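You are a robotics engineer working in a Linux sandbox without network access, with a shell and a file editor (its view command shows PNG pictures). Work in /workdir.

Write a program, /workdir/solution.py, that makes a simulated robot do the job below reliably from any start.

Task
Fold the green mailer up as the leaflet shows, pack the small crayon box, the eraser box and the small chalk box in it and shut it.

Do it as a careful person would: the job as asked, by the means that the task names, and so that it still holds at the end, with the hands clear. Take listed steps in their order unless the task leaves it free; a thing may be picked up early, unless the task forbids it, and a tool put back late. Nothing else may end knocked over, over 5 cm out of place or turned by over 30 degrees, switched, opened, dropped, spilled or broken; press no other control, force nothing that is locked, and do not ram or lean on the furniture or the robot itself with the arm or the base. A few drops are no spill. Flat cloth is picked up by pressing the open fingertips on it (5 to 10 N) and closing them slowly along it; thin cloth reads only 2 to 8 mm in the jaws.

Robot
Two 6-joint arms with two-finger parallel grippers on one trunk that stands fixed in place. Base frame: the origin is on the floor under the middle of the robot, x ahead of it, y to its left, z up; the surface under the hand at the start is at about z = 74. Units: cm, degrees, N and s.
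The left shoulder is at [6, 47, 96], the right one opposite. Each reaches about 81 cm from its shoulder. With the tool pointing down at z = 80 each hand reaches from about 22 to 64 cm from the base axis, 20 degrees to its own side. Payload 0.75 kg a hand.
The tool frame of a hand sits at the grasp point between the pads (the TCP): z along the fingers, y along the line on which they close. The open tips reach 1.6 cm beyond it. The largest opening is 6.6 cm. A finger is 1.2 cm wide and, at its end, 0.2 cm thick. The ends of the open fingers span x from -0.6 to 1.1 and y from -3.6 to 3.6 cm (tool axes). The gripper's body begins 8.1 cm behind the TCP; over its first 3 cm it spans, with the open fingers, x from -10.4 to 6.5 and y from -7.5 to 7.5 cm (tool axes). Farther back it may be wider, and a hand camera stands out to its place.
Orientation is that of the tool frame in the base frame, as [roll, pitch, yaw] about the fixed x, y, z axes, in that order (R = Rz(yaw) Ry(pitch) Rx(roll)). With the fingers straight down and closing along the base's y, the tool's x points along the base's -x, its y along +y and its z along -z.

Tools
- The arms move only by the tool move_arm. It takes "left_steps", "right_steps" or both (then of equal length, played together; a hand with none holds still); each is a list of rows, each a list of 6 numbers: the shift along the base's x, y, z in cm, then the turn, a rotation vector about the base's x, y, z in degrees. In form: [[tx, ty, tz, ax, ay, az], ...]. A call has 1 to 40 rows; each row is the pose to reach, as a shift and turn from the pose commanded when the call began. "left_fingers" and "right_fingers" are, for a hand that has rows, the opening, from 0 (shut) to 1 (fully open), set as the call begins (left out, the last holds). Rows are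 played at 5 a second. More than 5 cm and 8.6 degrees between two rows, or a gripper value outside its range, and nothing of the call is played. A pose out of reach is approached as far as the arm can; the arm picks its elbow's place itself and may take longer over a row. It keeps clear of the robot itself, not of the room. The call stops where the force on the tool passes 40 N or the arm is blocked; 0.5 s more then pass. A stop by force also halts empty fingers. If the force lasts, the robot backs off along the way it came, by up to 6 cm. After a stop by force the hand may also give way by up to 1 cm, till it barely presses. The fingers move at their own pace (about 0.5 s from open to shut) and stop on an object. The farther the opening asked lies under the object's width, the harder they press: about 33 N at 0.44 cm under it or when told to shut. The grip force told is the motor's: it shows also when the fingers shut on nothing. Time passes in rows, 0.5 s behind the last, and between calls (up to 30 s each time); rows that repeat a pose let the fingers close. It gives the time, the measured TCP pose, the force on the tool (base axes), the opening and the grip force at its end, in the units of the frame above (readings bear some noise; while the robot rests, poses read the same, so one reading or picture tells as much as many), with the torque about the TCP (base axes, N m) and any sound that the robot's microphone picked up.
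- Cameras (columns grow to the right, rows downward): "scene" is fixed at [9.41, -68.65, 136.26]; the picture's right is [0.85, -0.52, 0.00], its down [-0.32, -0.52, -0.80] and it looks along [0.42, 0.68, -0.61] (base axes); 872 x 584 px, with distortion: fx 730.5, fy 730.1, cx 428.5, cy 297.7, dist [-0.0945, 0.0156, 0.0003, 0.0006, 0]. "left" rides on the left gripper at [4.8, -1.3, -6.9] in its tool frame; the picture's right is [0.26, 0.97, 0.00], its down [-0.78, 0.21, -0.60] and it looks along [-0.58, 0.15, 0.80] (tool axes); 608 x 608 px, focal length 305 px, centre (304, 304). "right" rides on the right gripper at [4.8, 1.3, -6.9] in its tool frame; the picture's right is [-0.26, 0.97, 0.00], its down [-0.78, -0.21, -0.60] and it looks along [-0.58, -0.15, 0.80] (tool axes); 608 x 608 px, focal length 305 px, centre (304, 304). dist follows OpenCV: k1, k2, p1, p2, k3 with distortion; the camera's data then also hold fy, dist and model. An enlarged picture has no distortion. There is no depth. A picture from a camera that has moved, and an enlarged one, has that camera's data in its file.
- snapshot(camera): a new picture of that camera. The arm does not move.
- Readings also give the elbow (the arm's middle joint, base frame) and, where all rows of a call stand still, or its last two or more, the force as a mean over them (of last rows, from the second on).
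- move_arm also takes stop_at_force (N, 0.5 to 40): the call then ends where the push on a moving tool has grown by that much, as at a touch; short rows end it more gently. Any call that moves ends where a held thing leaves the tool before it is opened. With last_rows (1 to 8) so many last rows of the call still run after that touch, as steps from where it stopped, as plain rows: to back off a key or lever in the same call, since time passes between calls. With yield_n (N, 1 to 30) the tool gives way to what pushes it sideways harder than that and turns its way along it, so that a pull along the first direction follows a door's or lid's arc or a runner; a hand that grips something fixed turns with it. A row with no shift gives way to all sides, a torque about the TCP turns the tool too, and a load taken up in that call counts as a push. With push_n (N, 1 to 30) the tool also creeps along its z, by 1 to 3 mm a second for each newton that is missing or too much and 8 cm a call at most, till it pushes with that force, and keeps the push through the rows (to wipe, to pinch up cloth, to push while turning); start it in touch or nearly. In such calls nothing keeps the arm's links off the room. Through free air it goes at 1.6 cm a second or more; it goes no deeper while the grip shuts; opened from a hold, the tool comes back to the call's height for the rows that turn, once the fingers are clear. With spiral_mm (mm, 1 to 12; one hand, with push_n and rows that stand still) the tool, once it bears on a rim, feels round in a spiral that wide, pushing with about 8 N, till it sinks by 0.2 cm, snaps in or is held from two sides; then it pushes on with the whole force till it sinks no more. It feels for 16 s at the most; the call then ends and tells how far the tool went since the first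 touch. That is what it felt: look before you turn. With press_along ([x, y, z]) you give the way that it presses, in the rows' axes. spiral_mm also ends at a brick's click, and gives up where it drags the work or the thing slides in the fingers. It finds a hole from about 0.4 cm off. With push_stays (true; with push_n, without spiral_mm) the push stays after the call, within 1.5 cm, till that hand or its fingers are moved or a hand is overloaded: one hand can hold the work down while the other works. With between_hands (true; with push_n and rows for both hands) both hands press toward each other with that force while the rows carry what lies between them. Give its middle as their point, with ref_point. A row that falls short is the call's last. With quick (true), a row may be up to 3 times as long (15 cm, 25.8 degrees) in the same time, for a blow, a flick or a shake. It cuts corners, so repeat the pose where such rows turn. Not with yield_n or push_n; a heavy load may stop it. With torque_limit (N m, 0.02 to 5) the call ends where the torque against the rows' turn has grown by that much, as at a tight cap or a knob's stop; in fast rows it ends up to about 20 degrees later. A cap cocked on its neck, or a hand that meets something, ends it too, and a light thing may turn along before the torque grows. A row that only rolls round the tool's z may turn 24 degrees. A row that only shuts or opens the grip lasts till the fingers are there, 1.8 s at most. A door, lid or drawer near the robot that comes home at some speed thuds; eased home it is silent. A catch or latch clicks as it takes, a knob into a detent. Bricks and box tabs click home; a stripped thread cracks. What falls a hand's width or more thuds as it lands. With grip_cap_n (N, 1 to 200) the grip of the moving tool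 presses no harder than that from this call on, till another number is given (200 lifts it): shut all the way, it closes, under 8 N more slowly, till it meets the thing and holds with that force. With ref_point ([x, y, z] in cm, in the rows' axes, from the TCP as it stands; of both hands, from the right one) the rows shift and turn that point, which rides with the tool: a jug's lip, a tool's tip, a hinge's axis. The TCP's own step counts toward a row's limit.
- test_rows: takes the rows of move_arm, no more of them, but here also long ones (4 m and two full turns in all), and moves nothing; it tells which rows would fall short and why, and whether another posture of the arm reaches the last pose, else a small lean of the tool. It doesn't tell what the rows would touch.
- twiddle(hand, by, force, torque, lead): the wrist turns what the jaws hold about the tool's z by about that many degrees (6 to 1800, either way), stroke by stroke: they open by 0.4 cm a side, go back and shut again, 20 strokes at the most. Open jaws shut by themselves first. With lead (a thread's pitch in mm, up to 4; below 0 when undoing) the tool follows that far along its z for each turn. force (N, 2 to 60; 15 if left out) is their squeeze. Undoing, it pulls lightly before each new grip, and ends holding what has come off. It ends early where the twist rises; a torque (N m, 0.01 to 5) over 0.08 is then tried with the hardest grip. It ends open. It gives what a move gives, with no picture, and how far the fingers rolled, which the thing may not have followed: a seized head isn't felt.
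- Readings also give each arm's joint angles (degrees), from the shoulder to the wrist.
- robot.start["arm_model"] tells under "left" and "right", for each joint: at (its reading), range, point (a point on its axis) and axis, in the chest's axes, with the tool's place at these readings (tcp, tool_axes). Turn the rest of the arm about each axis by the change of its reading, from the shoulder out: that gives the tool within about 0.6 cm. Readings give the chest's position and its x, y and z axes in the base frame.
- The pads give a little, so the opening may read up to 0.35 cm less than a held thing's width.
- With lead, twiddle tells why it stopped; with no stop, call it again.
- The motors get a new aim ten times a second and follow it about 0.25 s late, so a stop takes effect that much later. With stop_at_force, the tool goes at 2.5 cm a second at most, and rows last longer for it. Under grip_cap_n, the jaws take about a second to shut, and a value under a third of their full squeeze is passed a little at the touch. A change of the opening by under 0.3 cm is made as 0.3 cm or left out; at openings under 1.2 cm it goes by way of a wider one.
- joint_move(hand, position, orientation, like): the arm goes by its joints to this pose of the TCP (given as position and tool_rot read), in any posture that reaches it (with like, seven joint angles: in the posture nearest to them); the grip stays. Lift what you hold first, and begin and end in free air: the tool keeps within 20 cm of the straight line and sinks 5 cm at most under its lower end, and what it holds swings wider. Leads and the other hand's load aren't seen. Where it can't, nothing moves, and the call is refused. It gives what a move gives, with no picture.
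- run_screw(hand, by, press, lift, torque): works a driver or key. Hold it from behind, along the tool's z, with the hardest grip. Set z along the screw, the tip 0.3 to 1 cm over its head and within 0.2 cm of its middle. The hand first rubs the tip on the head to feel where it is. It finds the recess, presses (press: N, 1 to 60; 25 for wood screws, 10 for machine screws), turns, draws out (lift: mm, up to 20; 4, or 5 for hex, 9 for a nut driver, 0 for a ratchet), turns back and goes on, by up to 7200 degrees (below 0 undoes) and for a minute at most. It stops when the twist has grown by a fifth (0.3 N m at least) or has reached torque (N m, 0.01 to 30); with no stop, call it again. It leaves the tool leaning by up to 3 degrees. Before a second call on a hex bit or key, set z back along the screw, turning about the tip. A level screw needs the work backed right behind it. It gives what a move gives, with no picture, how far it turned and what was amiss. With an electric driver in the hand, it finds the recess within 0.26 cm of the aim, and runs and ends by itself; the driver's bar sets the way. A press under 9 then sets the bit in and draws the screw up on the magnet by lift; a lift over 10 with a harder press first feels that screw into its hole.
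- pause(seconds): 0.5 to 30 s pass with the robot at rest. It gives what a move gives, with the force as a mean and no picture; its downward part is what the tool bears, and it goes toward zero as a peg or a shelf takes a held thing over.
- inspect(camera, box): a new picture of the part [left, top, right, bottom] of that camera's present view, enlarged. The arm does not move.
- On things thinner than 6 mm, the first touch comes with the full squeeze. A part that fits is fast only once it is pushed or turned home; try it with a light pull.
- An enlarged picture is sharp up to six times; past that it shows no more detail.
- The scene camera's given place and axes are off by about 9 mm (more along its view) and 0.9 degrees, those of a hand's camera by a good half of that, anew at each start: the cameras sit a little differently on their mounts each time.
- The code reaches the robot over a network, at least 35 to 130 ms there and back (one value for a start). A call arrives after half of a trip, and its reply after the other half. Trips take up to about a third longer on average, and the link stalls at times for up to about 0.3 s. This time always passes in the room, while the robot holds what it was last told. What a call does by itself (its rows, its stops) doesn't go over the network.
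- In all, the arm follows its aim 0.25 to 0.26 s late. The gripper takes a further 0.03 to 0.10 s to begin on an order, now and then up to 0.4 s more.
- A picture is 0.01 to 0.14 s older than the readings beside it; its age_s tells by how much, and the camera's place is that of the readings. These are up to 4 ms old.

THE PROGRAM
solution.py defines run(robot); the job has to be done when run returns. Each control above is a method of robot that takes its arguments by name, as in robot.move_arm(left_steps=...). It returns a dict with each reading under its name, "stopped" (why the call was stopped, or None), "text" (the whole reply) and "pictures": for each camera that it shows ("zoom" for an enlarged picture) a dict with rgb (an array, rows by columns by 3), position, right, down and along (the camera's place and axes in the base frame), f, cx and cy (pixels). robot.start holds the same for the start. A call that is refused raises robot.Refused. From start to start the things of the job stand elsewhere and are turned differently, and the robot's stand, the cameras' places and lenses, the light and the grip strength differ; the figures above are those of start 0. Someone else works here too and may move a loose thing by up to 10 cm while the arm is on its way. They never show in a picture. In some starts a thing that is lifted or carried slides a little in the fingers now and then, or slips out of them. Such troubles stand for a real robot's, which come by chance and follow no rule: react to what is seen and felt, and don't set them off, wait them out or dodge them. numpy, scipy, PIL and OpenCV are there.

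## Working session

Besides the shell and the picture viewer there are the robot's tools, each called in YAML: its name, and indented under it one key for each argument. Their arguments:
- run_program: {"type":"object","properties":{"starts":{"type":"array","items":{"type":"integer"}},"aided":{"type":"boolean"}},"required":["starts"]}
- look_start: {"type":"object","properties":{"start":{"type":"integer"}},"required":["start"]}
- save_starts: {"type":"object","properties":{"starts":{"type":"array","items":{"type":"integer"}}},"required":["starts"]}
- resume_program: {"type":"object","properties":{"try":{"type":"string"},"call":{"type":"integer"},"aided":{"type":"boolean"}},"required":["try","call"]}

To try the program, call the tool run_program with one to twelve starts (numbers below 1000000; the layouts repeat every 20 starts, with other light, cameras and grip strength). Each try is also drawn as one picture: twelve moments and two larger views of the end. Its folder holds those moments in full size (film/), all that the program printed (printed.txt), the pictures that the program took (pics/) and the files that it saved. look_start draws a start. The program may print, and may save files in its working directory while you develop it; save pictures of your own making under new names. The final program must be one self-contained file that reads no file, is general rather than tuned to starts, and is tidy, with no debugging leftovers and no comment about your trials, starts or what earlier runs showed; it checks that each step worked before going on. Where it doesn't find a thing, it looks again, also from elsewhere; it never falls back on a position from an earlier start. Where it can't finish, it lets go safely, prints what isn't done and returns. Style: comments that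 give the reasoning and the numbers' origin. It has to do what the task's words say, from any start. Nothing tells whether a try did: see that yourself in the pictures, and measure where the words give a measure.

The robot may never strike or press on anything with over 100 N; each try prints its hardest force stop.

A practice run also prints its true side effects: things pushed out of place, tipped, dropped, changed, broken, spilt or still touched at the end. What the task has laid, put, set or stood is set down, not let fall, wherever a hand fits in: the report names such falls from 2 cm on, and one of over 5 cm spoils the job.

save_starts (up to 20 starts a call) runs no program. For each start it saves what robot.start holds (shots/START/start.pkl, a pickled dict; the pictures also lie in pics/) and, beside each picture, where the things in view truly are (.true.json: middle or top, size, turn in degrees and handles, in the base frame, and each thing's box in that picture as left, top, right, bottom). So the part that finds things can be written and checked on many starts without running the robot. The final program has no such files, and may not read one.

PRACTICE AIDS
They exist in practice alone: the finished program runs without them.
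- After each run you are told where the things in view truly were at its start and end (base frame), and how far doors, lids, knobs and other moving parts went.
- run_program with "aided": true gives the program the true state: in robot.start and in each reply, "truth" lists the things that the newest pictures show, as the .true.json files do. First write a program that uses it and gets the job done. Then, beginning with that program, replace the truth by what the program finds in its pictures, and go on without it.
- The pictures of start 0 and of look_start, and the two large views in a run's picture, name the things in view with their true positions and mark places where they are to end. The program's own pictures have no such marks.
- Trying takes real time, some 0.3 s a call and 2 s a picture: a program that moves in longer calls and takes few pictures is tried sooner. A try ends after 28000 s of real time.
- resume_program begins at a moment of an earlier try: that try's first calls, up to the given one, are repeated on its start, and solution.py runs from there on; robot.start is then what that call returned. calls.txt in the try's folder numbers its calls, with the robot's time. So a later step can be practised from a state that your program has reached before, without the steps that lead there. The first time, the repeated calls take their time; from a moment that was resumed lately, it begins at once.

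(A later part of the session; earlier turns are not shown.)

run_program:
  starts: [69,70,71,72,73,74,75,76,77,78,79,80]

```text
start 69: the program ran to its end; ended at 1064 s after 550 calls; force stops 0; side effects: none; picture: runs/087_start69/film.png
truly, at the start (base frame, cm): green mailer middle [41.2, -10.6, 74.1], turned -123.0 degrees; small crayon box middle [38.6, 18.7, 75.2], turned 101.0 degrees; green mailer inside top [41.6, -10.8, 74.3], turned -123.0 degrees; eraser box middle [47.1, 19.9, 75.2], turned 101.0 degrees; small chalk box middle [55.0, 20.9, 75.2], turned 101.0 degrees; green mailer right front ear middle [28.4, -15.6, 74.1], turned to -0.0 degrees (shut 90.0, open 0.0); green mailer front wall middle [34.5, -6.1, 74.1], turned to 0.0 degrees (shut 90.0, open 0.0); green mailer right outer wall middle [34.5, -20.8, 74.1], turned to -0.0 degrees (shut 90.0, open 0.0); green mailer right wall top middle [32.7, -23.5, 74.1], turned to -0.0 degrees (shut 90.0, open 0.0); green mailer right inner wall middle [31.0, -26.1, 74.1], turned to -0.0 degrees (shut 90.0, open 0.0); green mailer right back ear middle [41.6, -24.3, 74.1], turned to 0.0 degrees (shut 90.0, open 0.0); green mailer back wall middle [48.0, -15.0, 74.1], turned to -0.0 degrees (shut 90.0, open 0.0); green mailer left front ear middle [40.8, 3.2, 74.1], turned to -0.0 degrees (shut 90.0, open 0.0); green mailer left outer wall middle [48.0, -0.3, 74.1], turned to -0.0 degrees (shut 90.0, open 0.0); supply tray middle [47.1, 19.9, 74.5], turned 98.0 degrees; green mailer right lid wing middle [48.9, -28.0, 74.1], turned to 0.0 degrees (shut 90.0, open 0.0)
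truly, at the end (base frame, cm): green mailer right wall top middle [36.1, -19.4, 79.9], turned to 93.7 degrees (shut 90.0, open 0.0); green mailer left wall top middle [30.9, -2.2, 79.9], turned to 93.8 degrees (shut 90.0, open 0.0); green mailer right outer wall middle [36.2, -19.8, 77.1], turned to 89.5 degrees (shut 90.0, open 0.0); green mailer left outer wall middle [30.8, -1.9, 77.1], turned to 89.5 degrees (shut 90.0, open 0.0); green mailer right inner wall middle [36.0, -19.1, 77.1], turned to 85.5 degrees (shut 90.0, open 0.0); green mailer right lid wing middle [36.0, -18.6, 77.6], turned to 92.2 degrees (shut 90.0, open 0.0); green mailer left lid wing middle [31.2, -2.9, 77.6], turned to 88.9 degrees (shut 90.0, open 0.0); green mailer left inner wall middle [31.0, -2.6, 77.1], turned to 85.5 degrees (shut 90.0, open 0.0); green mailer lid middle [33.5, -10.8, 79.7], turned to 91.5 degrees (shut 90.0, open 0.0); green mailer back wall middle [38.4, -9.3, 77.1], turned to 91.1 degrees (shut 90.0, open 0.0); green mailer tuck flap middle [28.8, -12.2, 76.9], turned to 88.0 degrees (shut 90.0, open 0.0); green mailer front wall middle [28.5, -12.3, 77.0], turned to 89.3 degrees (shut 90.0, open 0.0); supply tray middle [47.1, 19.9, 74.5], turned 98.0 degrees; day cup middle [56.0, -52.4, 75.5], turned -90.0 degrees; day cup middle [63.0, -50.3, 75.5], turned -90.0 degrees; day cup middle [56.0, -59.7, 75.5], turned -90.0 degrees
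truly, parts that move: green mailer right front ear turns from 90 (shut) to 0 (open) degrees: -0 at the start, -12.8 to 150.4 on the way, 89.4 at the end; green mailer front wall turns from 90 (shut) to 0 (open) degrees: 0 at the start, 0 to 142.6 on the way, 89.3 at the end; green mailer right outer wall turns from 90 (shut) to 0 (open) degrees: -0 at the start, -0 to 90.5 on the way, 89.5 at the end; green mailer right wall top turns from 90 (shut) to 0 (open) degrees: -0 at the start, -0 to 96.7 on the way, 93.7 at the end; green mailer right inner wall turns from 90 (shut) to 0 (open) degrees: -0 at the start, -0 to 106.3 on the way, 85.5 at the end; green mailer right back ear turns from 90 (shut) to 0 (open) degrees: 0 at the start, -20.4 to 135.1 on the way, 89.4 at the end; green mailer back wall turns from 90 (shut) to 0 (open) degrees: -0 at the start, -0.1 to 139.6 on the way, 91.1 at the end; green mailer left front ear turns from 90 (shut) to 0 (open) degrees: -0 at the start, -12.8 to 144.1 on the way, 89.4 at the end
The mailer is folded, packed and shut.

start 70: the program ran to its end; ended at 973 s after 478 calls; force stops 0; side effects: none; picture: runs/087_start70/film.png
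truly, at the start (base frame, cm): green mailer middle [29.9, -20.5, 74.1], turned -75.0 degrees; small crayon box middle [41.5, 9.4, 75.2], turned -133.0 degrees; green mailer inside top [30.2, -20.4, 74.3], turned -75.0 degrees; eraser box middle [35.6, 15.6, 75.2], turned -133.0 degrees; small chalk box middle [30.1, 21.4, 75.2], turned -133.0 degrees; green mailer back wall middle [37.7, -18.5, 74.1], turned to -0.0 degrees (shut 90.0, open 0.0); green mailer lid middle [45.3, -16.5, 74.1], turned to -0.0 degrees (shut 90.0, open 0.0); green mailer right back ear middle [40.3, -29.4, 74.1], turned to 0.0 degrees (shut 90.0, open 0.0); green mailer left back ear middle [34.7, -7.6, 74.1], turned to 0.0 degrees (shut 90.0, open 0.0); green mailer right outer wall middle [32.9, -32.4, 74.1], turned to -0.0 degrees (shut 90.0, open 0.0); green mailer right lid wing middle [47.9, -26.5, 74.1], turned to 0.0 degrees (shut 90.0, open 0.0); supply tray middle [35.6, 15.6, 74.5], turned -136.0 degrees; green mailer front wall middle [22.1, -22.5, 74.1], turned to 0.0 degrees (shut 90.0, open 0.0); green mailer left lid wing middle [42.7, -6.5, 74.1], turned to 0.0 degrees (shut 90.0, open 0.0); green mailer left outer wall middle [26.8, -8.7, 74.1], turned to -0.0 degrees (shut 90.0, open 0.0); green mailer right wall top middle [33.7, -35.5, 74.1], turned to -0.0 degrees (shut 90.0, open 0.0)
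truly, at the end (base frame, cm): green mailer right wall top middle [36.3, -18.8, 79.9], turned to 93.4 degrees (shut 90.0, open 0.0); green mailer left wall top middle [30.9, -1.6, 79.9], turned to 93.7 degrees (shut 90.0, open 0.0); green mailer right outer wall middle [36.4, -19.1, 77.1], turned to 89.5 degrees (shut 90.0, open 0.0); green mailer left outer wall middle [30.8, -1.3, 77.1], turned to 89.5 degrees (shut 90.0, open 0.0); green mailer right inner wall middle [36.2, -18.4, 77.1], turned to 85.8 degrees (shut 90.0, open 0.0); green mailer right lid wing middle [36.2, -17.9, 77.6], turned to 91.7 degrees (shut 90.0, open 0.0); green mailer left inner wall middle [31.0, -2.0, 77.1], turned to 85.6 degrees (shut 90.0, open 0.0); green mailer left lid wing middle [31.3, -2.4, 77.6], turned to 91.1 degrees (shut 90.0, open 0.0); supply tray middle [35.6, 15.6, 74.5], turned -136.0 degrees; green mailer lid middle [33.7, -10.2, 79.7], turned to 91.5 degrees (shut 90.0, open 0.0); green mailer back wall middle [38.5, -8.7, 77.1], turned to 91.2 degrees (shut 90.0, open 0.0); green mailer tuck flap middle [29.0, -11.7, 76.9], turned to 88.1 degrees (shut 90.0, open 0.0); green mailer front wall middle [28.7, -11.8, 77.0], turned to 89.2 degrees (shut 90.0, open 0.0); mailer leaflet middle [70.6, -26.8, 87.3], turned -101.0 degrees; day cup middle [48.0, -60.3, 75.5], turned -90.0 degrees; day cup middle [41.0, -62.4, 75.5], turned -90.0 degrees
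truly, parts that move: green mailer back wall turns from 90 (shut) to 0 (open) degrees: -0 at the start, -0 to 139.4 on the way, 91.2 at the end; green mailer lid turns from 90 (shut) to 0 (open) degrees: -0 at the start, -2.7 to 91.5 on the way, 91.5 at the end; green mailer right back ear turns from 90 (shut) to 0 (open) degrees: 0 at the start, -21.7 to 137 on the way, 89.4 at the end; green mailer left back ear turns from 90 (shut) to 0 (open) degrees: 0 at the start, -1.1 to 132.6 on the way, 89.5 at the end; green mailer right outer wall turns from 90 (shut) to 0 (open) degrees: -0 at the start, -0 to 90.5 on the way, 89.5 at the end; green mailer right lid wing turns from 90 (shut) to 0 (open) degrees: 0 at the start, 0 to 157.2 on the way, 91.7 at the end; green mailer front wall turns from 90 (shut) to 0 (open) degrees: 0 at the start, 0 to 143.1 on the way, 89.2 at the end; green mailer left lid wing turns from 90 (shut) to 0 (open) degrees: 0 at the start, -2.7 to 157.3 on the way, 91.1 at the end
The mailer is folded, packed and shut.

start 71: the program ran to its end; ended at 993 s after 519 calls; force stops 0; side effects: km tray was pushed out of place; picture: runs/087_start71/film.png
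truly, at the start (base frame, cm): green mailer middle [37.8, -23.2, 74.1], turned -115.0 degrees; small crayon box middle [33.3, 10.4, 75.2], turned 107.0 degrees; green mailer inside top [38.2, -23.4, 74.3], turned -115.0 degrees; eraser box middle [41.7, 12.5, 75.2], turned 107.0 degrees; small chalk box middle [49.4, 14.5, 75.2], turned 107.0 degrees; supply tray middle [41.7, 12.5, 74.5], turned 104.0 degrees; green mailer front wall middle [30.5, -19.9, 74.1], turned to 0.0 degrees (shut 90.0, open 0.0); green mailer left outer wall middle [42.9, -12.1, 74.1], turned to -0.0 degrees (shut 90.0, open 0.0); green mailer left front ear middle [35.3, -9.7, 74.1], turned to -0.0 degrees (shut 90.0, open 0.0); green mailer back wall middle [45.1, -26.6, 74.1], turned to -0.0 degrees (shut 90.0, open 0.0); green mailer left inner wall middle [45.6, -6.3, 74.1], turned to -0.0 degrees (shut 90.0, open 0.0); green mailer left wall top middle [44.3, -9.2, 74.1], turned to -0.0 degrees (shut 90.0, open 0.0); green mailer left back ear middle [49.7, -16.3, 74.1], turned to 0.0 degrees (shut 90.0, open 0.0); green mailer right outer wall middle [32.7, -34.3, 74.1], turned to -0.0 degrees (shut 90.0, open 0.0); green mailer right front ear middle [25.9, -30.1, 74.1], turned to -0.0 degrees (shut 90.0, open 0.0); green mailer right back ear middle [40.3, -36.7, 74.1], turned to 0.0 degrees (shut 90.0, open 0.0)
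truly, at the end (base frame, cm): green mailer right wall top middle [36.3, -19.5, 79.9], turned to 93.5 degrees (shut 90.0, open 0.0); green mailer left wall top middle [31.0, -2.2, 79.9], turned to 93.8 degrees (shut 90.0, open 0.0); green mailer right outer wall middle [36.4, -19.8, 77.1], turned to 89.5 degrees (shut 90.0, open 0.0); green mailer left outer wall middle [30.9, -1.9, 77.1], turned to 89.5 degrees (shut 90.0, open 0.0); green mailer right inner wall middle [36.2, -19.1, 77.1], turned to 85.8 degrees (shut 90.0, open 0.0); green mailer right lid wing middle [36.1, -18.5, 77.6], turned to 95.8 degrees (shut 90.0, open 0.0); green mailer left inner wall middle [31.1, -2.6, 77.1], turned to 85.5 degrees (shut 90.0, open 0.0); green mailer left lid wing middle [31.4, -3.0, 77.6], turned to 91.3 degrees (shut 90.0, open 0.0); green mailer lid middle [33.7, -10.8, 79.7], turned to 91.5 degrees (shut 90.0, open 0.0); supply tray middle [47.3, 13.8, 74.5], turned 116.0 degrees; green mailer back wall middle [38.5, -9.4, 77.1], turned to 91.2 degrees (shut 90.0, open 0.0); green mailer tuck flap middle [29.0, -12.3, 76.9], turned to 88.1 degrees (shut 90.0, open 0.0); green mailer front wall middle [28.7, -12.4, 77.0], turned to 89.3 degrees (shut 90.0, open 0.0); day cup middle [46.0, -62.4, 75.5], turned -90.0 degrees; day cup middle [53.0, -60.3, 75.5], turned -90.0 degrees; timer battery middle [61.0, -61.7, 76.9], turned -90.0 degrees
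truly, parts that move: green mailer front wall turns from 90 (shut) to 0 (open) degrees: 0 at the start, 0 to 142.9 on the way, 89.3 at the end; green mailer left outer wall turns from 90 (shut) to 0 (open) degrees: -0 at the start, -0 to 90.5 on the way, 89.5 at the end; green mailer left front ear turns from 90 (shut) to 0 (open) degrees: -0 at the start, -13.5 to 150 on the way, 89.4 at the end; green mailer back wall turns from 90 (shut) to 0 (open) degrees: -0 at the start, -0.2 to 139.6 on the way, 91.2 at the end; green mailer left inner wall turns from 90 (shut) to 0 (open) degrees: -0 at the start, -0 to 109.4 on the way, 85.5 at the end; green mailer left wall top turns from 90 (shut) to 0 (open) degrees: -0 at the start, -0.2 to 98.4 on the way, 93.8 at the end; green mailer left back ear turns from 90 (shut) to 0 (open) degrees: 0 at the start, -1.2 to 131.5 on the way, 89.4 at the end; green mailer right outer wall turns from 90 (shut) to 0 (open) degrees: -0 at the start, -0 to 90.5 on the way, 89.5 at the end
The mailer is folded, packed and shut.

start 72: the program ran to its end; ended at 1029 s after 545 calls; force stops 0; side effects: none; picture: runs/087_start72/film.png
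truly, at the start (base frame, cm): green mailer middle [31.9, -16.0, 74.1], turned -134.0 degrees; small crayon box middle [36.8, 21.9, 75.2], turned 74.0 degrees; green mailer inside top [32.2, -16.3, 74.3], turned -134.0 degrees; eraser box middle [44.9, 19.0, 75.2], turned 74.0 degrees; small chalk box middle [52.4, 16.4, 75.2], turned 74.0 degrees; green mailer back wall middle [37.7, -21.5, 74.1], turned to -0.0 degrees (shut 90.0, open 0.0); green mailer left back ear middle [45.4, -13.3, 74.1], turned to 0.0 degrees (shut 90.0, open 0.0); green mailer left outer wall middle [40.3, -7.1, 74.1], turned to -0.0 degrees (shut 90.0, open 0.0); green mailer left wall top middle [42.6, -4.8, 74.1], turned to -0.0 degrees (shut 90.0, open 0.0); green mailer lid middle [43.4, -27.0, 74.1], turned to -0.0 degrees (shut 90.0, open 0.0); green mailer left lid wing middle [50.5, -19.6, 74.1], turned to 0.0 degrees (shut 90.0, open 0.0); green mailer front wall middle [26.1, -10.4, 74.1], turned to 0.0 degrees (shut 90.0, open 0.0); green mailer left front ear middle [33.9, -2.4, 74.1], turned to -0.0 degrees (shut 90.0, open 0.0); green mailer left inner wall middle [44.7, -2.5, 74.1], turned to -0.0 degrees (shut 90.0, open 0.0); green mailer right back ear middle [29.8, -29.6, 74.1], turned to 0.0 degrees (shut 90.0, open 0.0); green mailer right outer wall middle [23.4, -24.8, 74.1], turned to -0.0 degrees (shut 90.0, open 0.0)
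truly, at the end (base frame, cm): green mailer right wall top middle [36.1, -18.8, 79.9], turned to 93.5 degrees (shut 90.0, open 0.0); green mailer left wall top middle [30.8, -1.6, 79.9], turned to 93.8 degrees (shut 90.0, open 0.0); green mailer right outer wall middle [36.2, -19.1, 77.1], turned to 89.5 degrees (shut 90.0, open 0.0); green mailer left outer wall middle [30.7, -1.3, 77.1], turned to 89.5 degrees (shut 90.0, open 0.0); green mailer right inner wall middle [36.0, -18.5, 77.1], turned to 85.8 degrees (shut 90.0, open 0.0); green mailer right lid wing middle [36.0, -17.9, 77.6], turned to 93.9 degrees (shut 90.0, open 0.0); green mailer left lid wing middle [31.2, -2.4, 77.6], turned to 90.6 degrees (shut 90.0, open 0.0); green mailer left inner wall middle [30.9, -2.0, 77.1], turned to 85.5 degrees (shut 90.0, open 0.0); green mailer lid middle [33.5, -10.2, 79.7], turned to 91.5 degrees (shut 90.0, open 0.0); supply tray middle [44.9, 19.0, 74.5], turned 71.0 degrees; green mailer tuck flap middle [28.8, -11.7, 76.9], turned to 88.0 degrees (shut 90.0, open 0.0); green mailer front wall middle [28.5, -11.7, 77.0], turned to 89.2 degrees (shut 90.0, open 0.0); green mailer back wall middle [38.3, -8.7, 77.1], turned to 91.2 degrees (shut 90.0, open 0.0); day cup middle [48.0, -55.3, 75.5], turned -90.0 degrees; day cup middle [41.0, -57.4, 75.5], turned -90.0 degrees; mailer leaflet middle [70.7, -27.5, 87.3], turned -100.0 degrees
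truly, parts that move: green mailer back wall turns from 90 (shut) to 0 (open) degrees: -0 at the start, -0.2 to 139.3 on the way, 91.2 at the end; green mailer left back ear turns from 90 (shut) to 0 (open) degrees: 0 at the start, -1.1 to 132.8 on the way, 89.5 at the end; green mailer left outer wall turns from 90 (shut) to 0 (open) degrees: -0 at the start, -0 to 90.5 on the way, 89.5 at the end; green mailer left wall top turns from 90 (shut) to 0 (open) degrees: -0 at the start, -0.2 to 99.3 on the way, 93.8 at the end; green mailer lid turns from 90 (shut) to 0 (open) degrees: -0 at the start, -2.6 to 91.5 on the way, 91.5 at the end; green mailer left lid wing turns from 90 (shut) to 0 (open) degrees: 0 at the start, 0 to 155.3 on the way, 90.6 at the end; green mailer front wall turns from 90 (shut) to 0 (open) degrees: 0 at the start, 0 to 143.5 on the way, 89.2 at the end; green mailer left front ear turns from 90 (shut) to 0 (open) degrees: -0 at the start, -14.7 to 143.5 on the way, 89.4 at the end
The mailer is folded, packed and shut.

start 73: the program ran to its end; ended at 1110 s after 569 calls; force stops 0; side effects: none; picture: runs/087_start73/film.png
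truly, at the start (base frame, cm): green mailer middle [31.6, -14.7, 74.1], turned -111.0 degrees; small crayon box middle [39.5, 16.8, 75.2], turned 119.0 degrees; green mailer inside top [32.0, -14.9, 74.3], turned -111.0 degrees; eraser box middle [47.3, 20.6, 75.2], turned 119.0 degrees; small chalk box middle [54.5, 24.1, 75.2], turned 119.0 degrees; green mailer left front ear middle [28.2, -1.4, 74.1], turned to -0.0 degrees (shut 90.0, open 0.0); green mailer front wall middle [24.1, -11.9, 74.1], turned to 0.0 degrees (shut 90.0, open 0.0); green mailer left outer wall middle [36.0, -3.3, 74.1], turned to -0.0 degrees (shut 90.0, open 0.0); green mailer left wall top middle [37.1, -0.2, 74.1], turned to -0.0 degrees (shut 90.0, open 0.0); green mailer left inner wall middle [38.2, 2.7, 74.1], turned to -0.0 degrees (shut 90.0, open 0.0); green mailer left back ear middle [43.0, -7.0, 74.1], turned to 0.0 degrees (shut 90.0, open 0.0); green mailer back wall middle [39.2, -17.6, 74.1], turned to -0.0 degrees (shut 90.0, open 0.0); green mailer right front ear middle [20.2, -22.4, 74.1], turned to -0.0 degrees (shut 90.0, open 0.0); green mailer right outer wall middle [27.3, -26.2, 74.1], turned to -0.0 degrees (shut 90.0, open 0.0); green mailer right wall top middle [26.1, -29.2, 74.1], turned to -0.0 degrees (shut 90.0, open 0.0); green mailer right back ear middle [35.0, -28.0, 74.1], turned to 0.0 degrees (shut 90.0, open 0.0)
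truly, at the end (base frame, cm): green mailer right wall top middle [36.6, -18.8, 79.9], turned to 93.6 degrees (shut 90.0, open 0.0); green mailer left wall top middle [31.3, -1.6, 79.9], turned to 93.7 degrees (shut 90.0, open 0.0); green mailer right outer wall middle [36.7, -19.1, 77.1], turned to 89.5 degrees (shut 90.0, open 0.0); green mailer left outer wall middle [31.2, -1.3, 77.1], turned to 89.5 degrees (shut 90.0, open 0.0); green mailer right inner wall middle [36.5, -18.5, 77.1], turned to 85.7 degrees (shut 90.0, open 0.0); green mailer left lid wing middle [31.7, -2.4, 77.6], turned to 90.8 degrees (shut 90.0, open 0.0); green mailer left inner wall middle [31.4, -1.9, 77.1], turned to 85.6 degrees (shut 90.0, open 0.0); green mailer right lid wing middle [36.4, -17.9, 77.6], turned to 93.8 degrees (shut 90.0, open 0.0); green mailer lid middle [34.0, -10.2, 79.7], turned to 91.5 degrees (shut 90.0, open 0.0); green mailer back wall middle [38.8, -8.7, 77.1], turned to 91.2 degrees (shut 90.0, open 0.0); green mailer front wall middle [29.0, -11.7, 77.0], turned to 89.3 degrees (shut 90.0, open 0.0); supply tray middle [47.3, 20.6, 74.5], turned 116.0 degrees; day cup middle [46.0, -57.4, 75.5], turned -90.0 degrees; day cup middle [53.0, -55.3, 75.5], turned -90.0 degrees; mailer leaflet middle [73.4, -21.9, 87.3], turned -73.0 degrees; timer battery middle [61.0, -56.7, 76.9], turned -90.0 degrees
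truly, parts that move: green mailer left front ear turns from 90 (shut) to 0 (open) degrees: -0 at the start, -14.1 to 148.7 on the way, 89.4 at the end; green mailer front wall turns from 90 (shut) to 0 (open) degrees: 0 at the start, 0 to 143.2 on the way, 89.3 at the end; green mailer left outer wall turns from 90 (shut) to 0 (open) degrees: -0 at the start, -0.2 to 90.5 on the way, 89.5 at the end; green mailer left wall top turns from 90 (shut) to 0 (open) degrees: -0 at the start, -0 to 99.5 on the way, 93.7 at the end; green mailer left inner wall turns from 90 (shut) to 0 (open) degrees: -0 at the start, -0 to 110.2 on the way, 85.6 at the end; green mailer left back ear turns from 90 (shut) to 0 (open) degrees: 0 at the start, -1.1 to 131.3 on the way, 89.5 at the end; green mailer back wall turns from 90 (shut) to 0 (open) degrees: -0 at the start, -0 to 139.3 on the way, 91.2 at the end; green mailer right front ear turns from 90 (shut) to 0 (open) degrees: -0 at the start, -14.1 to 157.2 on the way, 89.4 at the end
Trouble at 'pack the eraser box': the eraser box is not where it was
Trouble at 'pack the eraser box': the eraser box had to be slid away from its neighbour
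The mailer is folded, packed and shut.

start 74: the program ran to its end; ended at 1239 s after 627 calls; force stops 0; side effects: none; picture: runs/087_start74/film.png
truly, at the start (base frame, cm): green mailer middle [33.2, -15.7, 74.1], turned -94.0 degrees; small crayon box middle [46.6, 25.6, 75.2], turned 93.0 degrees; green mailer inside top [33.6, -15.7, 74.3], turned -94.0 degrees; eraser box middle [55.2, 25.5, 75.2], turned 93.0 degrees; small chalk box middle [63.2, 25.5, 75.2], turned 93.0 degrees; green mailer left inner wall middle [34.5, 2.9, 74.1], turned to -0.0 degrees (shut 90.0, open 0.0); green mailer front wall middle [25.2, -15.1, 74.1], turned to -0.0 degrees (shut 90.0, open 0.0); green mailer back wall middle [41.2, -16.3, 74.1], turned to -0.0 degrees (shut 90.0, open 0.0); green mailer left outer wall middle [34.0, -3.5, 74.1], turned to -0.0 degrees (shut 90.0, open 0.0); green mailer left wall top middle [34.3, -0.2, 74.1], turned to -0.0 degrees (shut 90.0, open 0.0); green mailer left front ear middle [26.1, -3.9, 74.1], turned to -0.0 degrees (shut 90.0, open 0.0); green mailer left back ear middle [41.9, -5.0, 74.1], turned to 0.0 degrees (shut 90.0, open 0.0); green mailer right outer wall middle [32.3, -27.9, 74.1], turned to -0.0 degrees (shut 90.0, open 0.0); green mailer right front ear middle [24.5, -26.4, 74.1], turned to -0.0 degrees (shut 90.0, open 0.0); green mailer right back ear middle [40.3, -27.5, 74.1], turned to 0.0 degrees (shut 90.0, open 0.0); green mailer lid middle [49.1, -16.8, 74.1], turned to -0.0 degrees (shut 90.0, open 0.0)
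truly, at the end (base frame, cm): green mailer right wall top middle [36.6, -19.2, 79.9], turned to 93.5 degrees (shut 90.0, open 0.0); green mailer left wall top middle [31.4, -2.0, 79.9], turned to 93.6 degrees (shut 90.0, open 0.0); green mailer right outer wall middle [36.7, -19.6, 77.1], turned to 89.5 degrees (shut 90.0, open 0.0); green mailer left outer wall middle [31.3, -1.6, 77.1], turned to 89.5 degrees (shut 90.0, open 0.0); green mailer right inner wall middle [36.5, -18.9, 77.1], turned to 85.8 degrees (shut 90.0, open 0.0); green mailer right lid wing middle [36.5, -18.2, 77.6], turned to 95.1 degrees (shut 90.0, open 0.0); green mailer left inner wall middle [31.5, -2.3, 77.1], turned to 85.6 degrees (shut 90.0, open 0.0); green mailer left lid wing middle [31.8, -2.9, 77.6], turned to 93.9 degrees (shut 90.0, open 0.0); green mailer lid middle [34.1, -10.6, 79.7], turned to 91.5 degrees (shut 90.0, open 0.0); green mailer back wall middle [38.9, -9.1, 77.1], turned to 91.2 degrees (shut 90.0, open 0.0); green mailer front wall middle [29.1, -12.1, 77.0], turned to 89.3 degrees (shut 90.0, open 0.0); day cup middle [51.0, -52.4, 75.5], turned -90.0 degrees; day cup middle [58.0, -50.3, 75.5], turned -90.0 degrees; day cup middle [51.0, -59.7, 75.5], turned -90.0 degrees; supply tray middle [55.2, 25.5, 74.5], turned 90.0 degrees; day cup middle [58.0, -57.5, 75.5], turned -90.0 degrees
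truly, parts that move: green mailer left inner wall turns from 90 (shut) to 0 (open) degrees: -0 at the start, -0 to 110.3 on the way, 85.6 at the end; green mailer front wall turns from 90 (shut) to 0 (open) degrees: -0 at the start, -0 to 143.6 on the way, 89.3 at the end; green mailer back wall turns from 90 (shut) to 0 (open) degrees: -0 at the start, -0.1 to 138.9 on the way, 91.2 at the end; green mailer left outer wall turns from 90 (shut) to 0 (open) degrees: -0 at the start, -0 to 90.5 on the way, 89.5 at the end; green mailer left wall top turns from 90 (shut) to 0 (open) degrees: -0 at the start, -0 to 99.5 on the way, 93.6 at the end; green mailer left front ear turns from 90 (shut) to 0 (open) degrees: -0 at the start, -14.9 to 145.3 on the way, 89.4 at the end; green mailer left back ear turns from 90 (shut) to 0 (open) degrees: 0 at the start, -1.1 to 132.9 on the way, 89.5 at the end; green mailer right outer wall turns from 90 (shut) to 0 (open) degrees: -0 at the start, -0.1 to 90.4 on the way, 89.5 at the end
Trouble at 'pack the chalk box': the chalk box has slid in the fingers
Trouble at 'fold the left wing in': the left wing does not stay in
The mailer is folded, packed and shut.

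start 75: the program ran to its end; ended at 1120 s after 569 calls; force stops 0; side effects: none; picture: runs/087_start75/film.png
truly, at the start (base frame, cm): green mailer middle [39.8, -17.1, 74.1], turned -116.0 degrees; small crayon box middle [34.6, 22.8, 75.2], turned 91.0 degrees; green mailer inside top [40.2, -17.3, 74.3], turned -116.0 degrees; eraser box middle [43.2, 22.6, 75.2], turned 91.0 degrees; small chalk box middle [51.2, 22.4, 75.2], turned 91.0 degrees; supply tray middle [43.2, 22.6, 74.5], turned 88.0 degrees; green mailer front wall middle [32.6, -13.6, 74.1], turned to 0.0 degrees (shut 90.0, open 0.0); green mailer left front ear middle [37.7, -3.6, 74.1], turned to -0.0 degrees (shut 90.0, open 0.0); green mailer left outer wall middle [45.3, -6.2, 74.1], turned to -0.0 degrees (shut 90.0, open 0.0); green mailer right front ear middle [27.7, -23.7, 74.1], turned to -0.0 degrees (shut 90.0, open 0.0); green mailer left inner wall middle [48.1, -0.4, 74.1], turned to -0.0 degrees (shut 90.0, open 0.0); green mailer left wall top middle [46.7, -3.3, 74.1], turned to -0.0 degrees (shut 90.0, open 0.0); green mailer right outer wall middle [34.4, -28.1, 74.1], turned to -0.0 degrees (shut 90.0, open 0.0); green mailer back wall middle [47.0, -20.7, 74.1], turned to -0.0 degrees (shut 90.0, open 0.0); green mailer left back ear middle [51.9, -10.6, 74.1], turned to 0.0 degrees (shut 90.0, open 0.0); green mailer right wall top middle [32.9, -31.0, 74.1], turned to -0.0 degrees (shut 90.0, open 0.0)
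truly, at the end (base frame, cm): green mailer right wall top middle [36.3, -19.9, 79.9], turned to 93.6 degrees (shut 90.0, open 0.0); green mailer left wall top middle [31.4, -2.5, 79.9], turned to 93.7 degrees (shut 90.0, open 0.0); green mailer right outer wall middle [36.4, -20.2, 77.1], turned to 89.5 degrees (shut 90.0, open 0.0); green mailer left outer wall middle [31.3, -2.2, 77.1], turned to 89.5 degrees (shut 90.0, open 0.0); green mailer right inner wall middle [36.2, -19.5, 77.1], turned to 85.6 degrees (shut 90.0, open 0.0); green mailer right lid wing middle [36.1, -18.9, 77.6], turned to 95.0 degrees (shut 90.0, open 0.0); green mailer left inner wall middle [31.5, -2.9, 77.1], turned to 85.6 degrees (shut 90.0, open 0.0); green mailer left lid wing middle [31.8, -3.4, 77.6], turned to 93.8 degrees (shut 90.0, open 0.0); green mailer lid middle [33.9, -11.2, 79.7], turned to 91.5 degrees (shut 90.0, open 0.0); green mailer back wall middle [38.7, -9.8, 77.1], turned to 91.2 degrees (shut 90.0, open 0.0); supply tray middle [43.2, 22.6, 74.5], turned 88.0 degrees; green mailer tuck flap middle [29.1, -12.5, 76.9], turned to 88.1 degrees (shut 90.0, open 0.0); green mailer front wall middle [28.8, -12.6, 77.0], turned to 89.3 degrees (shut 90.0, open 0.0); day cup middle [51.0, -52.4, 75.5], turned -90.0 degrees; day cup middle [58.0, -50.3, 75.5], turned -90.0 degrees; day cup middle [51.0, -59.7, 75.5], turned -90.0 degrees
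truly, parts that move: green mailer front wall turns from 90 (shut) to 0 (open) degrees: 0 at the start, 0 to 144 on the way, 89.3 at the end; green mailer left front ear turns from 90 (shut) to 0 (open) degrees: -0 at the start, -16.3 to 147.7 on the way, 89.4 at the end; green mailer left outer wall turns from 90 (shut) to 0 (open) degrees: -0 at the start, -0 to 90.5 on the way, 89.5 at the end; green mailer right front ear turns from 90 (shut) to 0 (open) degrees: -0 at the start, -16.3 to 150.1 on the way, 89.4 at the end; green mailer left inner wall turns from 90 (shut) to 0 (open) degrees: -0 at the start, -0 to 110.4 on the way, 85.6 at the end; green mailer left wall top turns from 90 (shut) to 0 (open) degrees: -0 at the start, -0 to 99.5 on the way, 93.7 at the end; green mailer right outer wall turns from 90 (shut) to 0 (open) degrees: -0 at the start, -0 to 90.5 on the way, 89.5 at the end; green mailer back wall turns from 90 (shut) to 0 (open) degrees: -0 at the start, -0.1 to 138.4 on the way, 91.2 at the end
Trouble at 'pack the eraser box': the eraser box is not where it was
Trouble at 'pack the eraser box': the eraser box had to be slid away from its neighbour
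The mailer is folded, packed and shut.

start 76: the program ran to its end; ended at 974 s after 497 calls; force stops 0; side effects: none; picture: runs/087_start76/film.png
truly, at the start (base frame, cm): green mailer middle [34.5, -13.4, 74.1], turned -51.0 degrees; small crayon box middle [35.4, 16.0, 75.2], turned 131.0 degrees; green mailer inside top [34.9, -13.1, 74.3], turned -51.0 degrees; eraser box middle [42.1, 21.3, 75.2], turned 131.0 degrees; small chalk box middle [48.4, 26.3, 75.2], turned 131.0 degrees; supply tray middle [42.1, 21.3, 74.5], turned 128.0 degrees; green mailer left lid wing middle [40.6, 4.6, 74.1], turned to 0.0 degrees (shut 90.0, open 0.0); green mailer left outer wall middle [26.9, -3.8, 74.1], turned to -0.0 degrees (shut 90.0, open 0.0); green mailer left wall top middle [24.9, -1.3, 74.1], turned to -0.0 degrees (shut 90.0, open 0.0); green mailer left front ear middle [21.4, -9.5, 74.1], turned to -0.0 degrees (shut 90.0, open 0.0); green mailer left back ear middle [33.7, 0.3, 74.1], turned to 0.0 degrees (shut 90.0, open 0.0); green mailer left inner wall middle [22.9, 1.2, 74.1], turned to -0.0 degrees (shut 90.0, open 0.0); green mailer front wall middle [28.3, -18.4, 74.1], turned to 0.0 degrees (shut 90.0, open 0.0); green mailer back wall middle [40.9, -8.4, 74.1], turned to -0.0 degrees (shut 90.0, open 0.0); green mailer tuck flap middle [52.9, 1.2, 74.1], turned to -0.0 degrees (shut 90.0, open 0.0); green mailer lid middle [47.0, -3.4, 74.1], turned to -0.0 degrees (shut 90.0, open 0.0)
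truly, at the end (base frame, cm): green mailer right wall top middle [36.9, -18.7, 79.9], turned to 93.6 degrees (shut 90.0, open 0.0); green mailer left wall top middle [31.6, -1.4, 79.9], turned to 93.9 degrees (shut 90.0, open 0.0); green mailer right outer wall middle [37.0, -19.0, 77.1], turned to 89.5 degrees (shut 90.0, open 0.0); green mailer left outer wall middle [31.5, -1.1, 77.1], turned to 89.5 degrees (shut 90.0, open 0.0); green mailer right inner wall middle [36.8, -18.3, 77.1], turned to 85.7 degrees (shut 90.0, open 0.0); green mailer left inner wall middle [31.7, -1.8, 77.1], turned to 85.4 degrees (shut 90.0, open 0.0); green mailer left lid wing middle [32.0, -2.2, 77.6], turned to 91.6 degrees (shut 90.0, open 0.0); green mailer right lid wing middle [36.8, -17.7, 77.6], turned to 93.7 degrees (shut 90.0, open 0.0); green mailer lid middle [34.3, -10.0, 79.7], turned to 91.5 degrees (shut 90.0, open 0.0); supply tray middle [42.1, 21.3, 74.5], turned 128.0 degrees; green mailer tuck flap middle [29.6, -11.5, 76.9], turned to 88.0 degrees (shut 90.0, open 0.0); green mailer back wall middle [39.1, -8.6, 77.1], turned to 91.2 degrees (shut 90.0, open 0.0); green mailer front wall middle [29.3, -11.6, 77.0], turned to 89.3 degrees (shut 90.0, open 0.0); day cup middle [46.0, -57.4, 75.5], turned -90.0 degrees; day cup middle [53.0, -55.3, 75.5], turned -90.0 degrees; timer battery middle [61.0, -56.7, 76.9], turned -90.0 degrees
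truly, parts that move: green mailer left lid wing turns from 90 (shut) to 0 (open) degrees: 0 at the start, -1.7 to 156.9 on the way, 91.6 at the end; green mailer left outer wall turns from 90 (shut) to 0 (open) degrees: -0 at the start, -0 to 90.5 on the way, 89.5 at the end; green mailer left wall top turns from 90 (shut) to 0 (open) degrees: -0 at the start, -0 to 99.5 on the way, 93.9 at the end; green mailer left front ear turns from 90 (shut) to 0 (open) degrees: -0 at the start, -12.7 to 146.4 on the way, 89.4 at the end; green mailer left back ear turns from 90 (shut) to 0 (open) degrees: 0 at the start, -1.2 to 132.4 on the way, 89.5 at the end; green mailer left inner wall turns from 90 (shut) to 0 (open) degrees: -0 at the start, -0 to 110.4 on the way, 85.4 at the end; green mailer front wall turns from 90 (shut) to 0 (open) degrees: 0 at the start, 0 to 142.5 on the way, 89.3 at the end; green mailer back wall turns from 90 (shut) to 0 (open) degrees: -0 at the start, -0 to 139.1 on the way, 91.2 at the end
The mailer is folded, packed and shut.

start 77: the program ran to its end; ended at 1026 s after 526 calls; force stops 0; side effects: none; picture: runs/087_start77/film.png
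truly, at the start (base frame, cm): green mailer middle [37.8, -14.5, 74.1], turned -95.0 degrees; small crayon box middle [51.7, 22.6, 75.2], turned -80.0 degrees; green mailer inside top [38.2, -14.5, 74.3], turned -95.0 degrees; eraser box middle [43.1, 21.5, 75.2], turned -80.0 degrees; small chalk box middle [35.2, 20.5, 75.2], turned -80.0 degrees; supply tray middle [43.1, 21.5, 74.5], turned -83.0 degrees; green mailer left inner wall middle [39.5, 4.1, 74.1], turned to -0.0 degrees (shut 90.0, open 0.0); green mailer left wall top middle [39.2, 1.0, 74.1], turned to -0.0 degrees (shut 90.0, open 0.0); green mailer left outer wall middle [38.9, -2.2, 74.1], turned to -0.0 degrees (shut 90.0, open 0.0); green mailer left front ear middle [30.9, -2.6, 74.1], turned to -0.0 degrees (shut 90.0, open 0.0); green mailer front wall middle [29.8, -13.7, 74.1], turned to 0.0 degrees (shut 90.0, open 0.0); green mailer left back ear middle [46.7, -4.0, 74.1], turned to 0.0 degrees (shut 90.0, open 0.0); green mailer right front ear middle [28.9, -24.9, 74.1], turned to -0.0 degrees (shut 90.0, open 0.0); green mailer back wall middle [45.9, -15.2, 74.1], turned to -0.0 degrees (shut 90.0, open 0.0); green mailer left lid wing middle [54.6, -5.6, 74.1], turned to 0.0 degrees (shut 90.0, open 0.0); green mailer right outer wall middle [36.7, -26.7, 74.1], turned to -0.0 degrees (shut 90.0, open 0.0)
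truly, at the end (base frame, cm): green mailer right wall top middle [37.2, -18.5, 79.9], turned to 93.6 degrees (shut 90.0, open 0.0); green mailer left wall top middle [31.8, -1.3, 79.9], turned to 93.8 degrees (shut 90.0, open 0.0); green mailer right outer wall middle [37.3, -18.8, 77.1], turned to 89.5 degrees (shut 90.0, open 0.0); green mailer left outer wall middle [31.7, -1.0, 77.1], turned to 89.5 degrees (shut 90.0, open 0.0); green mailer right inner wall middle [37.1, -18.2, 77.1], turned to 85.7 degrees (shut 90.0, open 0.0); green mailer right lid wing middle [37.0, -17.6, 77.6], turned to 94.6 degrees (shut 90.0, open 0.0); green mailer left inner wall middle [31.9, -1.7, 77.1], turned to 85.5 degrees (shut 90.0, open 0.0); green mailer left lid wing middle [32.1, -2.1, 77.6], turned to 91.6 degrees (shut 90.0, open 0.0); green mailer lid middle [34.5, -9.9, 79.7], turned to 91.4 degrees (shut 90.0, open 0.0); supply tray middle [43.1, 21.5, 74.5], turned -83.0 degrees; green mailer back wall middle [39.3, -8.4, 77.1], turned to 91.2 degrees (shut 90.0, open 0.0); green mailer tuck flap middle [29.8, -11.4, 76.9], turned to 88.1 degrees (shut 90.0, open 0.0); green mailer front wall middle [29.5, -11.5, 77.0], turned to 89.2 degrees (shut 90.0, open 0.0); day cup middle [46.0, -57.4, 75.5], turned -90.0 degrees; day cup middle [53.0, -55.3, 75.5], turned -90.0 degrees; timer battery middle [61.0, -56.7, 76.9], turned -90.0 degrees
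truly, parts that move: green mailer left inner wall turns from 90 (shut) to 0 (open) degrees: -0 at the start, -0 to 111.2 on the way, 85.5 at the end; green mailer left wall top turns from 90 (shut) to 0 (open) degrees: -0 at the start, -0 to 99.5 on the way, 93.8 at the end; green mailer left outer wall turns from 90 (shut) to 0 (open) degrees: -0 at the start, -0.1 to 90.5 on the way, 89.5 at the end; green mailer left front ear turns from 90 (shut) to 0 (open) degrees: -0 at the start, -11.9 to 148.2 on the way, 89.4 at the end; green mailer front wall turns from 90 (shut) to 0 (open) degrees: 0 at the start, 0 to 142.2 on the way, 89.2 at the end; green mailer left back ear turns from 90 (shut) to 0 (open) degrees: 0 at the start, -1.2 to 133 on the way, 89.5 at the end; green mailer right front ear turns from 90 (shut) to 0 (open) degrees: -0 at the start, -11.9 to 152.4 on the way, 89.4 at the end; green mailer back wall turns from 90 (shut) to 0 (open) degrees: -0 at the start, -0 to 139.1 on the way, 91.2 at the end
The mailer is folded, packed and shut.

start 78: the program ran to its end; ended at 1039 s after 507 calls; force stops 0; side effects: none; picture: runs/087_start78/film.png
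truly, at the start (base frame, cm): green mailer middle [36.1, -26.6, 74.1], turned -58.0 degrees; small crayon box middle [44.1, 9.0, 75.2], turned -94.0 degrees; green mailer inside top [36.5, -26.3, 74.3], turned -58.0 degrees; eraser box middle [35.6, 10.0, 75.2], turned -94.0 degrees; small chalk box middle [27.6, 10.9, 75.2], turned -94.0 degrees; supply tray middle [35.6, 10.0, 74.5], turned -97.0 degrees; green mailer right outer wall middle [42.7, -36.9, 74.1], turned to -0.0 degrees (shut 90.0, open 0.0); green mailer right back ear middle [48.8, -31.8, 74.1], turned to 0.0 degrees (shut 90.0, open 0.0); green mailer right wall top middle [44.4, -39.6, 74.1], turned to -0.0 degrees (shut 90.0, open 0.0); green mailer back wall middle [43.0, -22.2, 74.1], turned to -0.0 degrees (shut 90.0, open 0.0); green mailer right front ear middle [35.5, -40.3, 74.1], turned to -0.0 degrees (shut 90.0, open 0.0); green mailer front wall middle [29.4, -30.8, 74.1], turned to 0.0 degrees (shut 90.0, open 0.0); green mailer right inner wall middle [46.1, -42.3, 74.1], turned to -0.0 degrees (shut 90.0, open 0.0); green mailer left lid wing middle [44.1, -9.3, 74.1], turned to 0.0 degrees (shut 90.0, open 0.0); green mailer right lid wing middle [55.2, -26.7, 74.1], turned to 0.0 degrees (shut 90.0, open 0.0); green mailer left inner wall middle [26.2, -10.8, 74.1], turned to -0.0 degrees (shut 90.0, open 0.0)
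truly, at the end (base frame, cm): green mailer right wall top middle [36.9, -19.9, 79.9], turned to 93.4 degrees (shut 90.0, open 0.0); green mailer left wall top middle [31.8, -2.6, 79.9], turned to 93.6 degrees (shut 90.0, open 0.0); supply tray middle [35.6, 10.0, 74.5], turned -97.0 degrees; green mailer right outer wall middle [37.0, -20.2, 77.1], turned to 89.5 degrees (shut 90.0, open 0.0); green mailer right inner wall middle [36.8, -19.5, 77.1], turned to 85.8 degrees (shut 90.0, open 0.0); green mailer left outer wall middle [31.7, -2.3, 77.1], turned to 89.5 degrees (shut 90.0, open 0.0); green mailer right lid wing middle [36.8, -18.9, 77.6], turned to 95.2 degrees (shut 90.0, open 0.0); green mailer left inner wall middle [31.9, -3.0, 77.1], turned to 85.6 degrees (shut 90.0, open 0.0); green mailer left lid wing middle [32.2, -3.5, 77.6], turned to 92.2 degrees (shut 90.0, open 0.0); green mailer lid middle [34.4, -11.3, 79.7], turned to 91.5 degrees (shut 90.0, open 0.0); green mailer back wall middle [39.2, -9.8, 77.1], turned to 91.2 degrees (shut 90.0, open 0.0); green mailer front wall middle [29.4, -12.7, 77.0], turned to 89.3 degrees (shut 90.0, open 0.0); mailer leaflet middle [76.7, -21.5, 87.3], turned -105.0 degrees; day cup middle [53.0, -65.3, 75.5], turned -90.0 degrees; day cup middle [46.0, -67.4, 75.5], turned -90.0 degrees; timer battery middle [61.0, -66.7, 76.9], turned -90.0 degrees
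truly, parts that move: green mailer right outer wall turns from 90 (shut) to 0 (open) degrees: -0 at the start, -0 to 90.5 on the way, 89.5 at the end; green mailer right back ear turns from 90 (shut) to 0 (open) degrees: 0 at the start, -21.4 to 135.2 on the way, 89.4 at the end; green mailer right wall top turns from 90 (shut) to 0 (open) degrees: -0 at the start, -0 to 96.2 on the way, 93.4 at the end; green mailer back wall turns from 90 (shut) to 0 (open) degrees: -0 at the start, -0.1 to 139.5 on the way, 91.2 at the end; green mailer right front ear turns from 90 (shut) to 0 (open) degrees: -0 at the start, -12 to 149.7 on the way, 89.4 at the end; green mailer front wall turns from 90 (shut) to 0 (open) degrees: 0 at the start, 0 to 142.2 on the way, 89.3 at the end; green mailer right inner wall turns from 90 (shut) to 0 (open) degrees: -0 at the start, -0 to 107.8 on the way, 85.8 at the end; green mailer left lid wing turns from 90 (shut) to 0 (open) degrees: 0 at the start, 0 to 158 on the way, 92.2 at the end
Trouble at 'pack the eraser box': the eraser box had to be slid away from its neighbour
The mailer is folded, packed and shut.

start 79: the program ran to its end; ended at 993 s after 522 calls; force stops 0; side effects: none; picture: runs/087_start79/film.png
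truly, at the start (base frame, cm): green mailer middle [39.3, -16.8, 74.1], turned 45.0 degrees; small crayon box middle [35.0, 14.8, 75.2], turned 126.0 degrees; green mailer inside top [39.0, -16.6, 74.3], turned 45.0 degrees; eraser box middle [42.2, 19.5, 75.2], turned 126.0 degrees; small chalk box middle [48.9, 23.9, 75.2], turned 126.0 degrees; green mailer back wall middle [33.6, -11.1, 74.1], turned to -0.0 degrees (shut 90.0, open 0.0); green mailer left back ear middle [25.8, -19.2, 74.1], turned to 0.0 degrees (shut 90.0, open 0.0); green mailer lid middle [28.0, -5.6, 74.1], turned to -0.0 degrees (shut 90.0, open 0.0); green mailer left outer wall middle [30.6, -25.5, 74.1], turned to -0.0 degrees (shut 90.0, open 0.0); green mailer left lid wing middle [20.7, -12.8, 74.1], turned to 0.0 degrees (shut 90.0, open 0.0); green mailer left wall top middle [28.3, -27.8, 74.1], turned to -0.0 degrees (shut 90.0, open 0.0); green mailer front wall middle [45.0, -22.5, 74.1], turned to 0.0 degrees (shut 90.0, open 0.0); green mailer right back ear middle [41.7, -3.3, 74.1], turned to 0.0 degrees (shut 90.0, open 0.0); green mailer left inner wall middle [26.1, -30.0, 74.1], turned to -0.0 degrees (shut 90.0, open 0.0); green mailer left front ear middle [36.9, -30.4, 74.1], turned to -0.0 degrees (shut 90.0, open 0.0); green mailer tuck flap middle [22.7, -0.2, 74.1], turned to -0.0 degrees (shut 90.0, open 0.0)
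truly, at the end (base frame, cm): green mailer right wall top middle [36.5, -19.4, 79.9], turned to 93.3 degrees (shut 90.0, open 0.0); green mailer left wall top middle [30.8, -2.3, 79.9], turned to 93.3 degrees (shut 90.0, open 0.0); green mailer right outer wall middle [36.6, -19.7, 77.1], turned to 89.5 degrees (shut 90.0, open 0.0); green mailer left outer wall middle [30.7, -2.0, 77.1], turned to 89.5 degrees (shut 90.0, open 0.0); green mailer right inner wall middle [36.4, -19.0, 77.1], turned to 86.0 degrees (shut 90.0, open 0.0); green mailer right lid wing middle [36.3, -18.5, 77.6], turned to 92.1 degrees (shut 90.0, open 0.0); green mailer left inner wall middle [31.0, -2.6, 77.1], turned to 86.0 degrees (shut 90.0, open 0.0); green mailer left lid wing middle [31.2, -3.1, 77.6], turned to 91.0 degrees (shut 90.0, open 0.0); supply tray middle [42.2, 19.5, 74.5], turned 123.0 degrees; green mailer lid middle [33.7, -10.8, 79.7], turned to 91.4 degrees (shut 90.0, open 0.0); green mailer back wall middle [38.5, -9.2, 77.1], turned to 91.2 degrees (shut 90.0, open 0.0); green mailer front wall middle [28.8, -12.5, 77.0], turned to 89.2 degrees (shut 90.0, open 0.0); day cup middle [46.0, -57.4, 75.5], turned -90.0 degrees; day cup middle [53.0, -55.3, 75.5], turned -90.0 degrees; timer battery middle [61.0, -56.7, 76.9], turned -90.0 degrees; day cup middle [53.0, -62.5, 75.5], turned -90.0 degrees
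truly, parts that move: green mailer back wall turns from 90 (shut) to 0 (open) degrees: -0 at the start, -0 to 138.3 on the way, 91.2 at the end; green mailer left back ear turns from 90 (shut) to 0 (open) degrees: 0 at the start, -1.2 to 130.8 on the way, 89.5 at the end; green mailer lid turns from 90 (shut) to 0 (open) degrees: -0 at the start, -2.6 to 91.4 on the way, 91.4 at the end; green mailer left outer wall turns from 90 (shut) to 0 (open) degrees: -0 at the start, -0 to 90.5 on the way, 89.5 at the end; green mailer left lid wing turns from 90 (shut) to 0 (open) degrees: 0 at the start, 0 to 156.3 on the way, 91 at the end; green mailer left wall top turns from 90 (shut) to 0 (open) degrees: -0 at the start, -0 to 99.5 on the way, 93.3 at the end; green mailer front wall turns from 90 (shut) to 0 (open) degrees: 0 at the start, 0 to 143.6 on the way, 89.2 at the end; green mailer right back ear turns from 90 (shut) to 0 (open) degrees: 0 at the start, -20.9 to 134.2 on the way, 89.4 at the end
The mailer is folded, packed and shut.

start 80: the program ran to its end; ended at 1051 s after 524 calls; force stops 0; side effects: none; picture: runs/087_start80/film.png
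truly, at the start (base frame, cm): green mailer middle [36.0, -18.8, 74.1], turned -99.0 degrees; small crayon box middle [46.8, 13.6, 75.2], turned -129.0 degrees; green mailer inside top [36.4, -18.8, 74.3], turned -99.0 degrees; eraser box middle [40.4, 19.3, 75.2], turned -129.0 degrees; small chalk box middle [34.4, 24.6, 75.2], turned -129.0 degrees; green mailer back wall middle [43.9, -20.0, 74.1], turned to -0.0 degrees (shut 90.0, open 0.0); green mailer front wall middle [28.0, -17.5, 74.1], turned to 0.0 degrees (shut 90.0, open 0.0); green mailer left outer wall middle [37.8, -6.7, 74.1], turned to -0.0 degrees (shut 90.0, open 0.0); supply tray middle [40.4, 19.3, 74.5], turned -132.0 degrees; green mailer left back ear middle [45.5, -8.9, 74.1], turned to 0.0 degrees (shut 90.0, open 0.0); green mailer right outer wall middle [34.1, -30.9, 74.1], turned to -0.0 degrees (shut 90.0, open 0.0); green mailer right back ear middle [42.1, -31.1, 74.1], turned to 0.0 degrees (shut 90.0, open 0.0); green mailer left front ear middle [29.9, -6.5, 74.1], turned to -0.0 degrees (shut 90.0, open 0.0); green mailer left inner wall middle [38.8, -0.4, 74.1], turned to -0.0 degrees (shut 90.0, open 0.0); green mailer lid middle [51.7, -21.2, 74.1], turned to -0.0 degrees (shut 90.0, open 0.0); green mailer right front ear middle [26.4, -28.7, 74.1], turned to -0.0 degrees (shut 90.0, open 0.0)
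truly, at the end (base frame, cm): green mailer right wall top middle [36.1, -18.8, 79.9], turned to 93.6 degrees (shut 90.0, open 0.0); green mailer left wall top middle [30.8, -1.5, 79.9], turned to 93.7 degrees (shut 90.0, open 0.0); green mailer right outer wall middle [36.2, -19.1, 77.1], turned to 89.5 degrees (shut 90.0, open 0.0); green mailer left outer wall middle [30.8, -1.2, 77.1], turned to 89.5 degrees (shut 90.0, open 0.0); green mailer right inner wall middle [36.0, -18.4, 77.1], turned to 85.7 degrees (shut 90.0, open 0.0); green mailer right lid wing middle [36.0, -17.8, 77.6], turned to 92.4 degrees (shut 90.0, open 0.0); green mailer left inner wall middle [31.0, -1.9, 77.1], turned to 85.5 degrees (shut 90.0, open 0.0); green mailer left lid wing middle [31.2, -2.4, 77.6], turned to 93.1 degrees (shut 90.0, open 0.0); supply tray middle [40.4, 19.3, 74.5], turned -132.0 degrees; green mailer lid middle [33.5, -10.1, 79.7], turned to 91.5 degrees (shut 90.0, open 0.0); green mailer back wall middle [38.4, -8.6, 77.1], turned to 91.2 degrees (shut 90.0, open 0.0); green mailer front wall middle [28.5, -11.6, 77.0], turned to 89.3 degrees (shut 90.0, open 0.0); day cup middle [46.0, -57.4, 75.5], turned -90.0 degrees; day cup middle [53.0, -55.3, 75.5], turned -90.0 degrees; timer battery middle [61.0, -56.7, 76.9], turned -90.0 degrees; day cup middle [53.0, -62.5, 75.5], turned -90.0 degrees
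truly, parts that move: green mailer back wall turns from 90 (shut) to 0 (open) degrees: -0 at the start, -0.2 to 139.6 on the way, 91.2 at the end; green mailer front wall turns from 90 (shut) to 0 (open) degrees: 0 at the start, 0 to 143.7 on the way, 89.3 at the end; green mailer left outer wall turns from 90 (shut) to 0 (open) degrees: -0 at the start, -0.1 to 90.5 on the way, 89.5 at the end; green mailer left back ear turns from 90 (shut) to 0 (open) degrees: 0 at the start, -1.1 to 131.7 on the way, 89.4 at the end; green mailer right outer wall turns from 90 (shut) to 0 (open) degrees: -0 at the start, -0 to 90.5 on the way, 89.5 at the end; green mailer right back ear turns from 90 (shut) to 0 (open) degrees: 0 at the start, -21.4 to 137.3 on the way, 89.4 at the end; green mailer left front ear turns from 90 (shut) to 0 (open) degrees: -0 at the start, -15.1 to 146.2 on the way, 89.4 at the end; green mailer left inner wall turns from 90 (shut) to 0 (open) degrees: -0 at the start, -0 to 110.7 on the way, 85.5 at the end
The mailer is folded, packed and shut.
```

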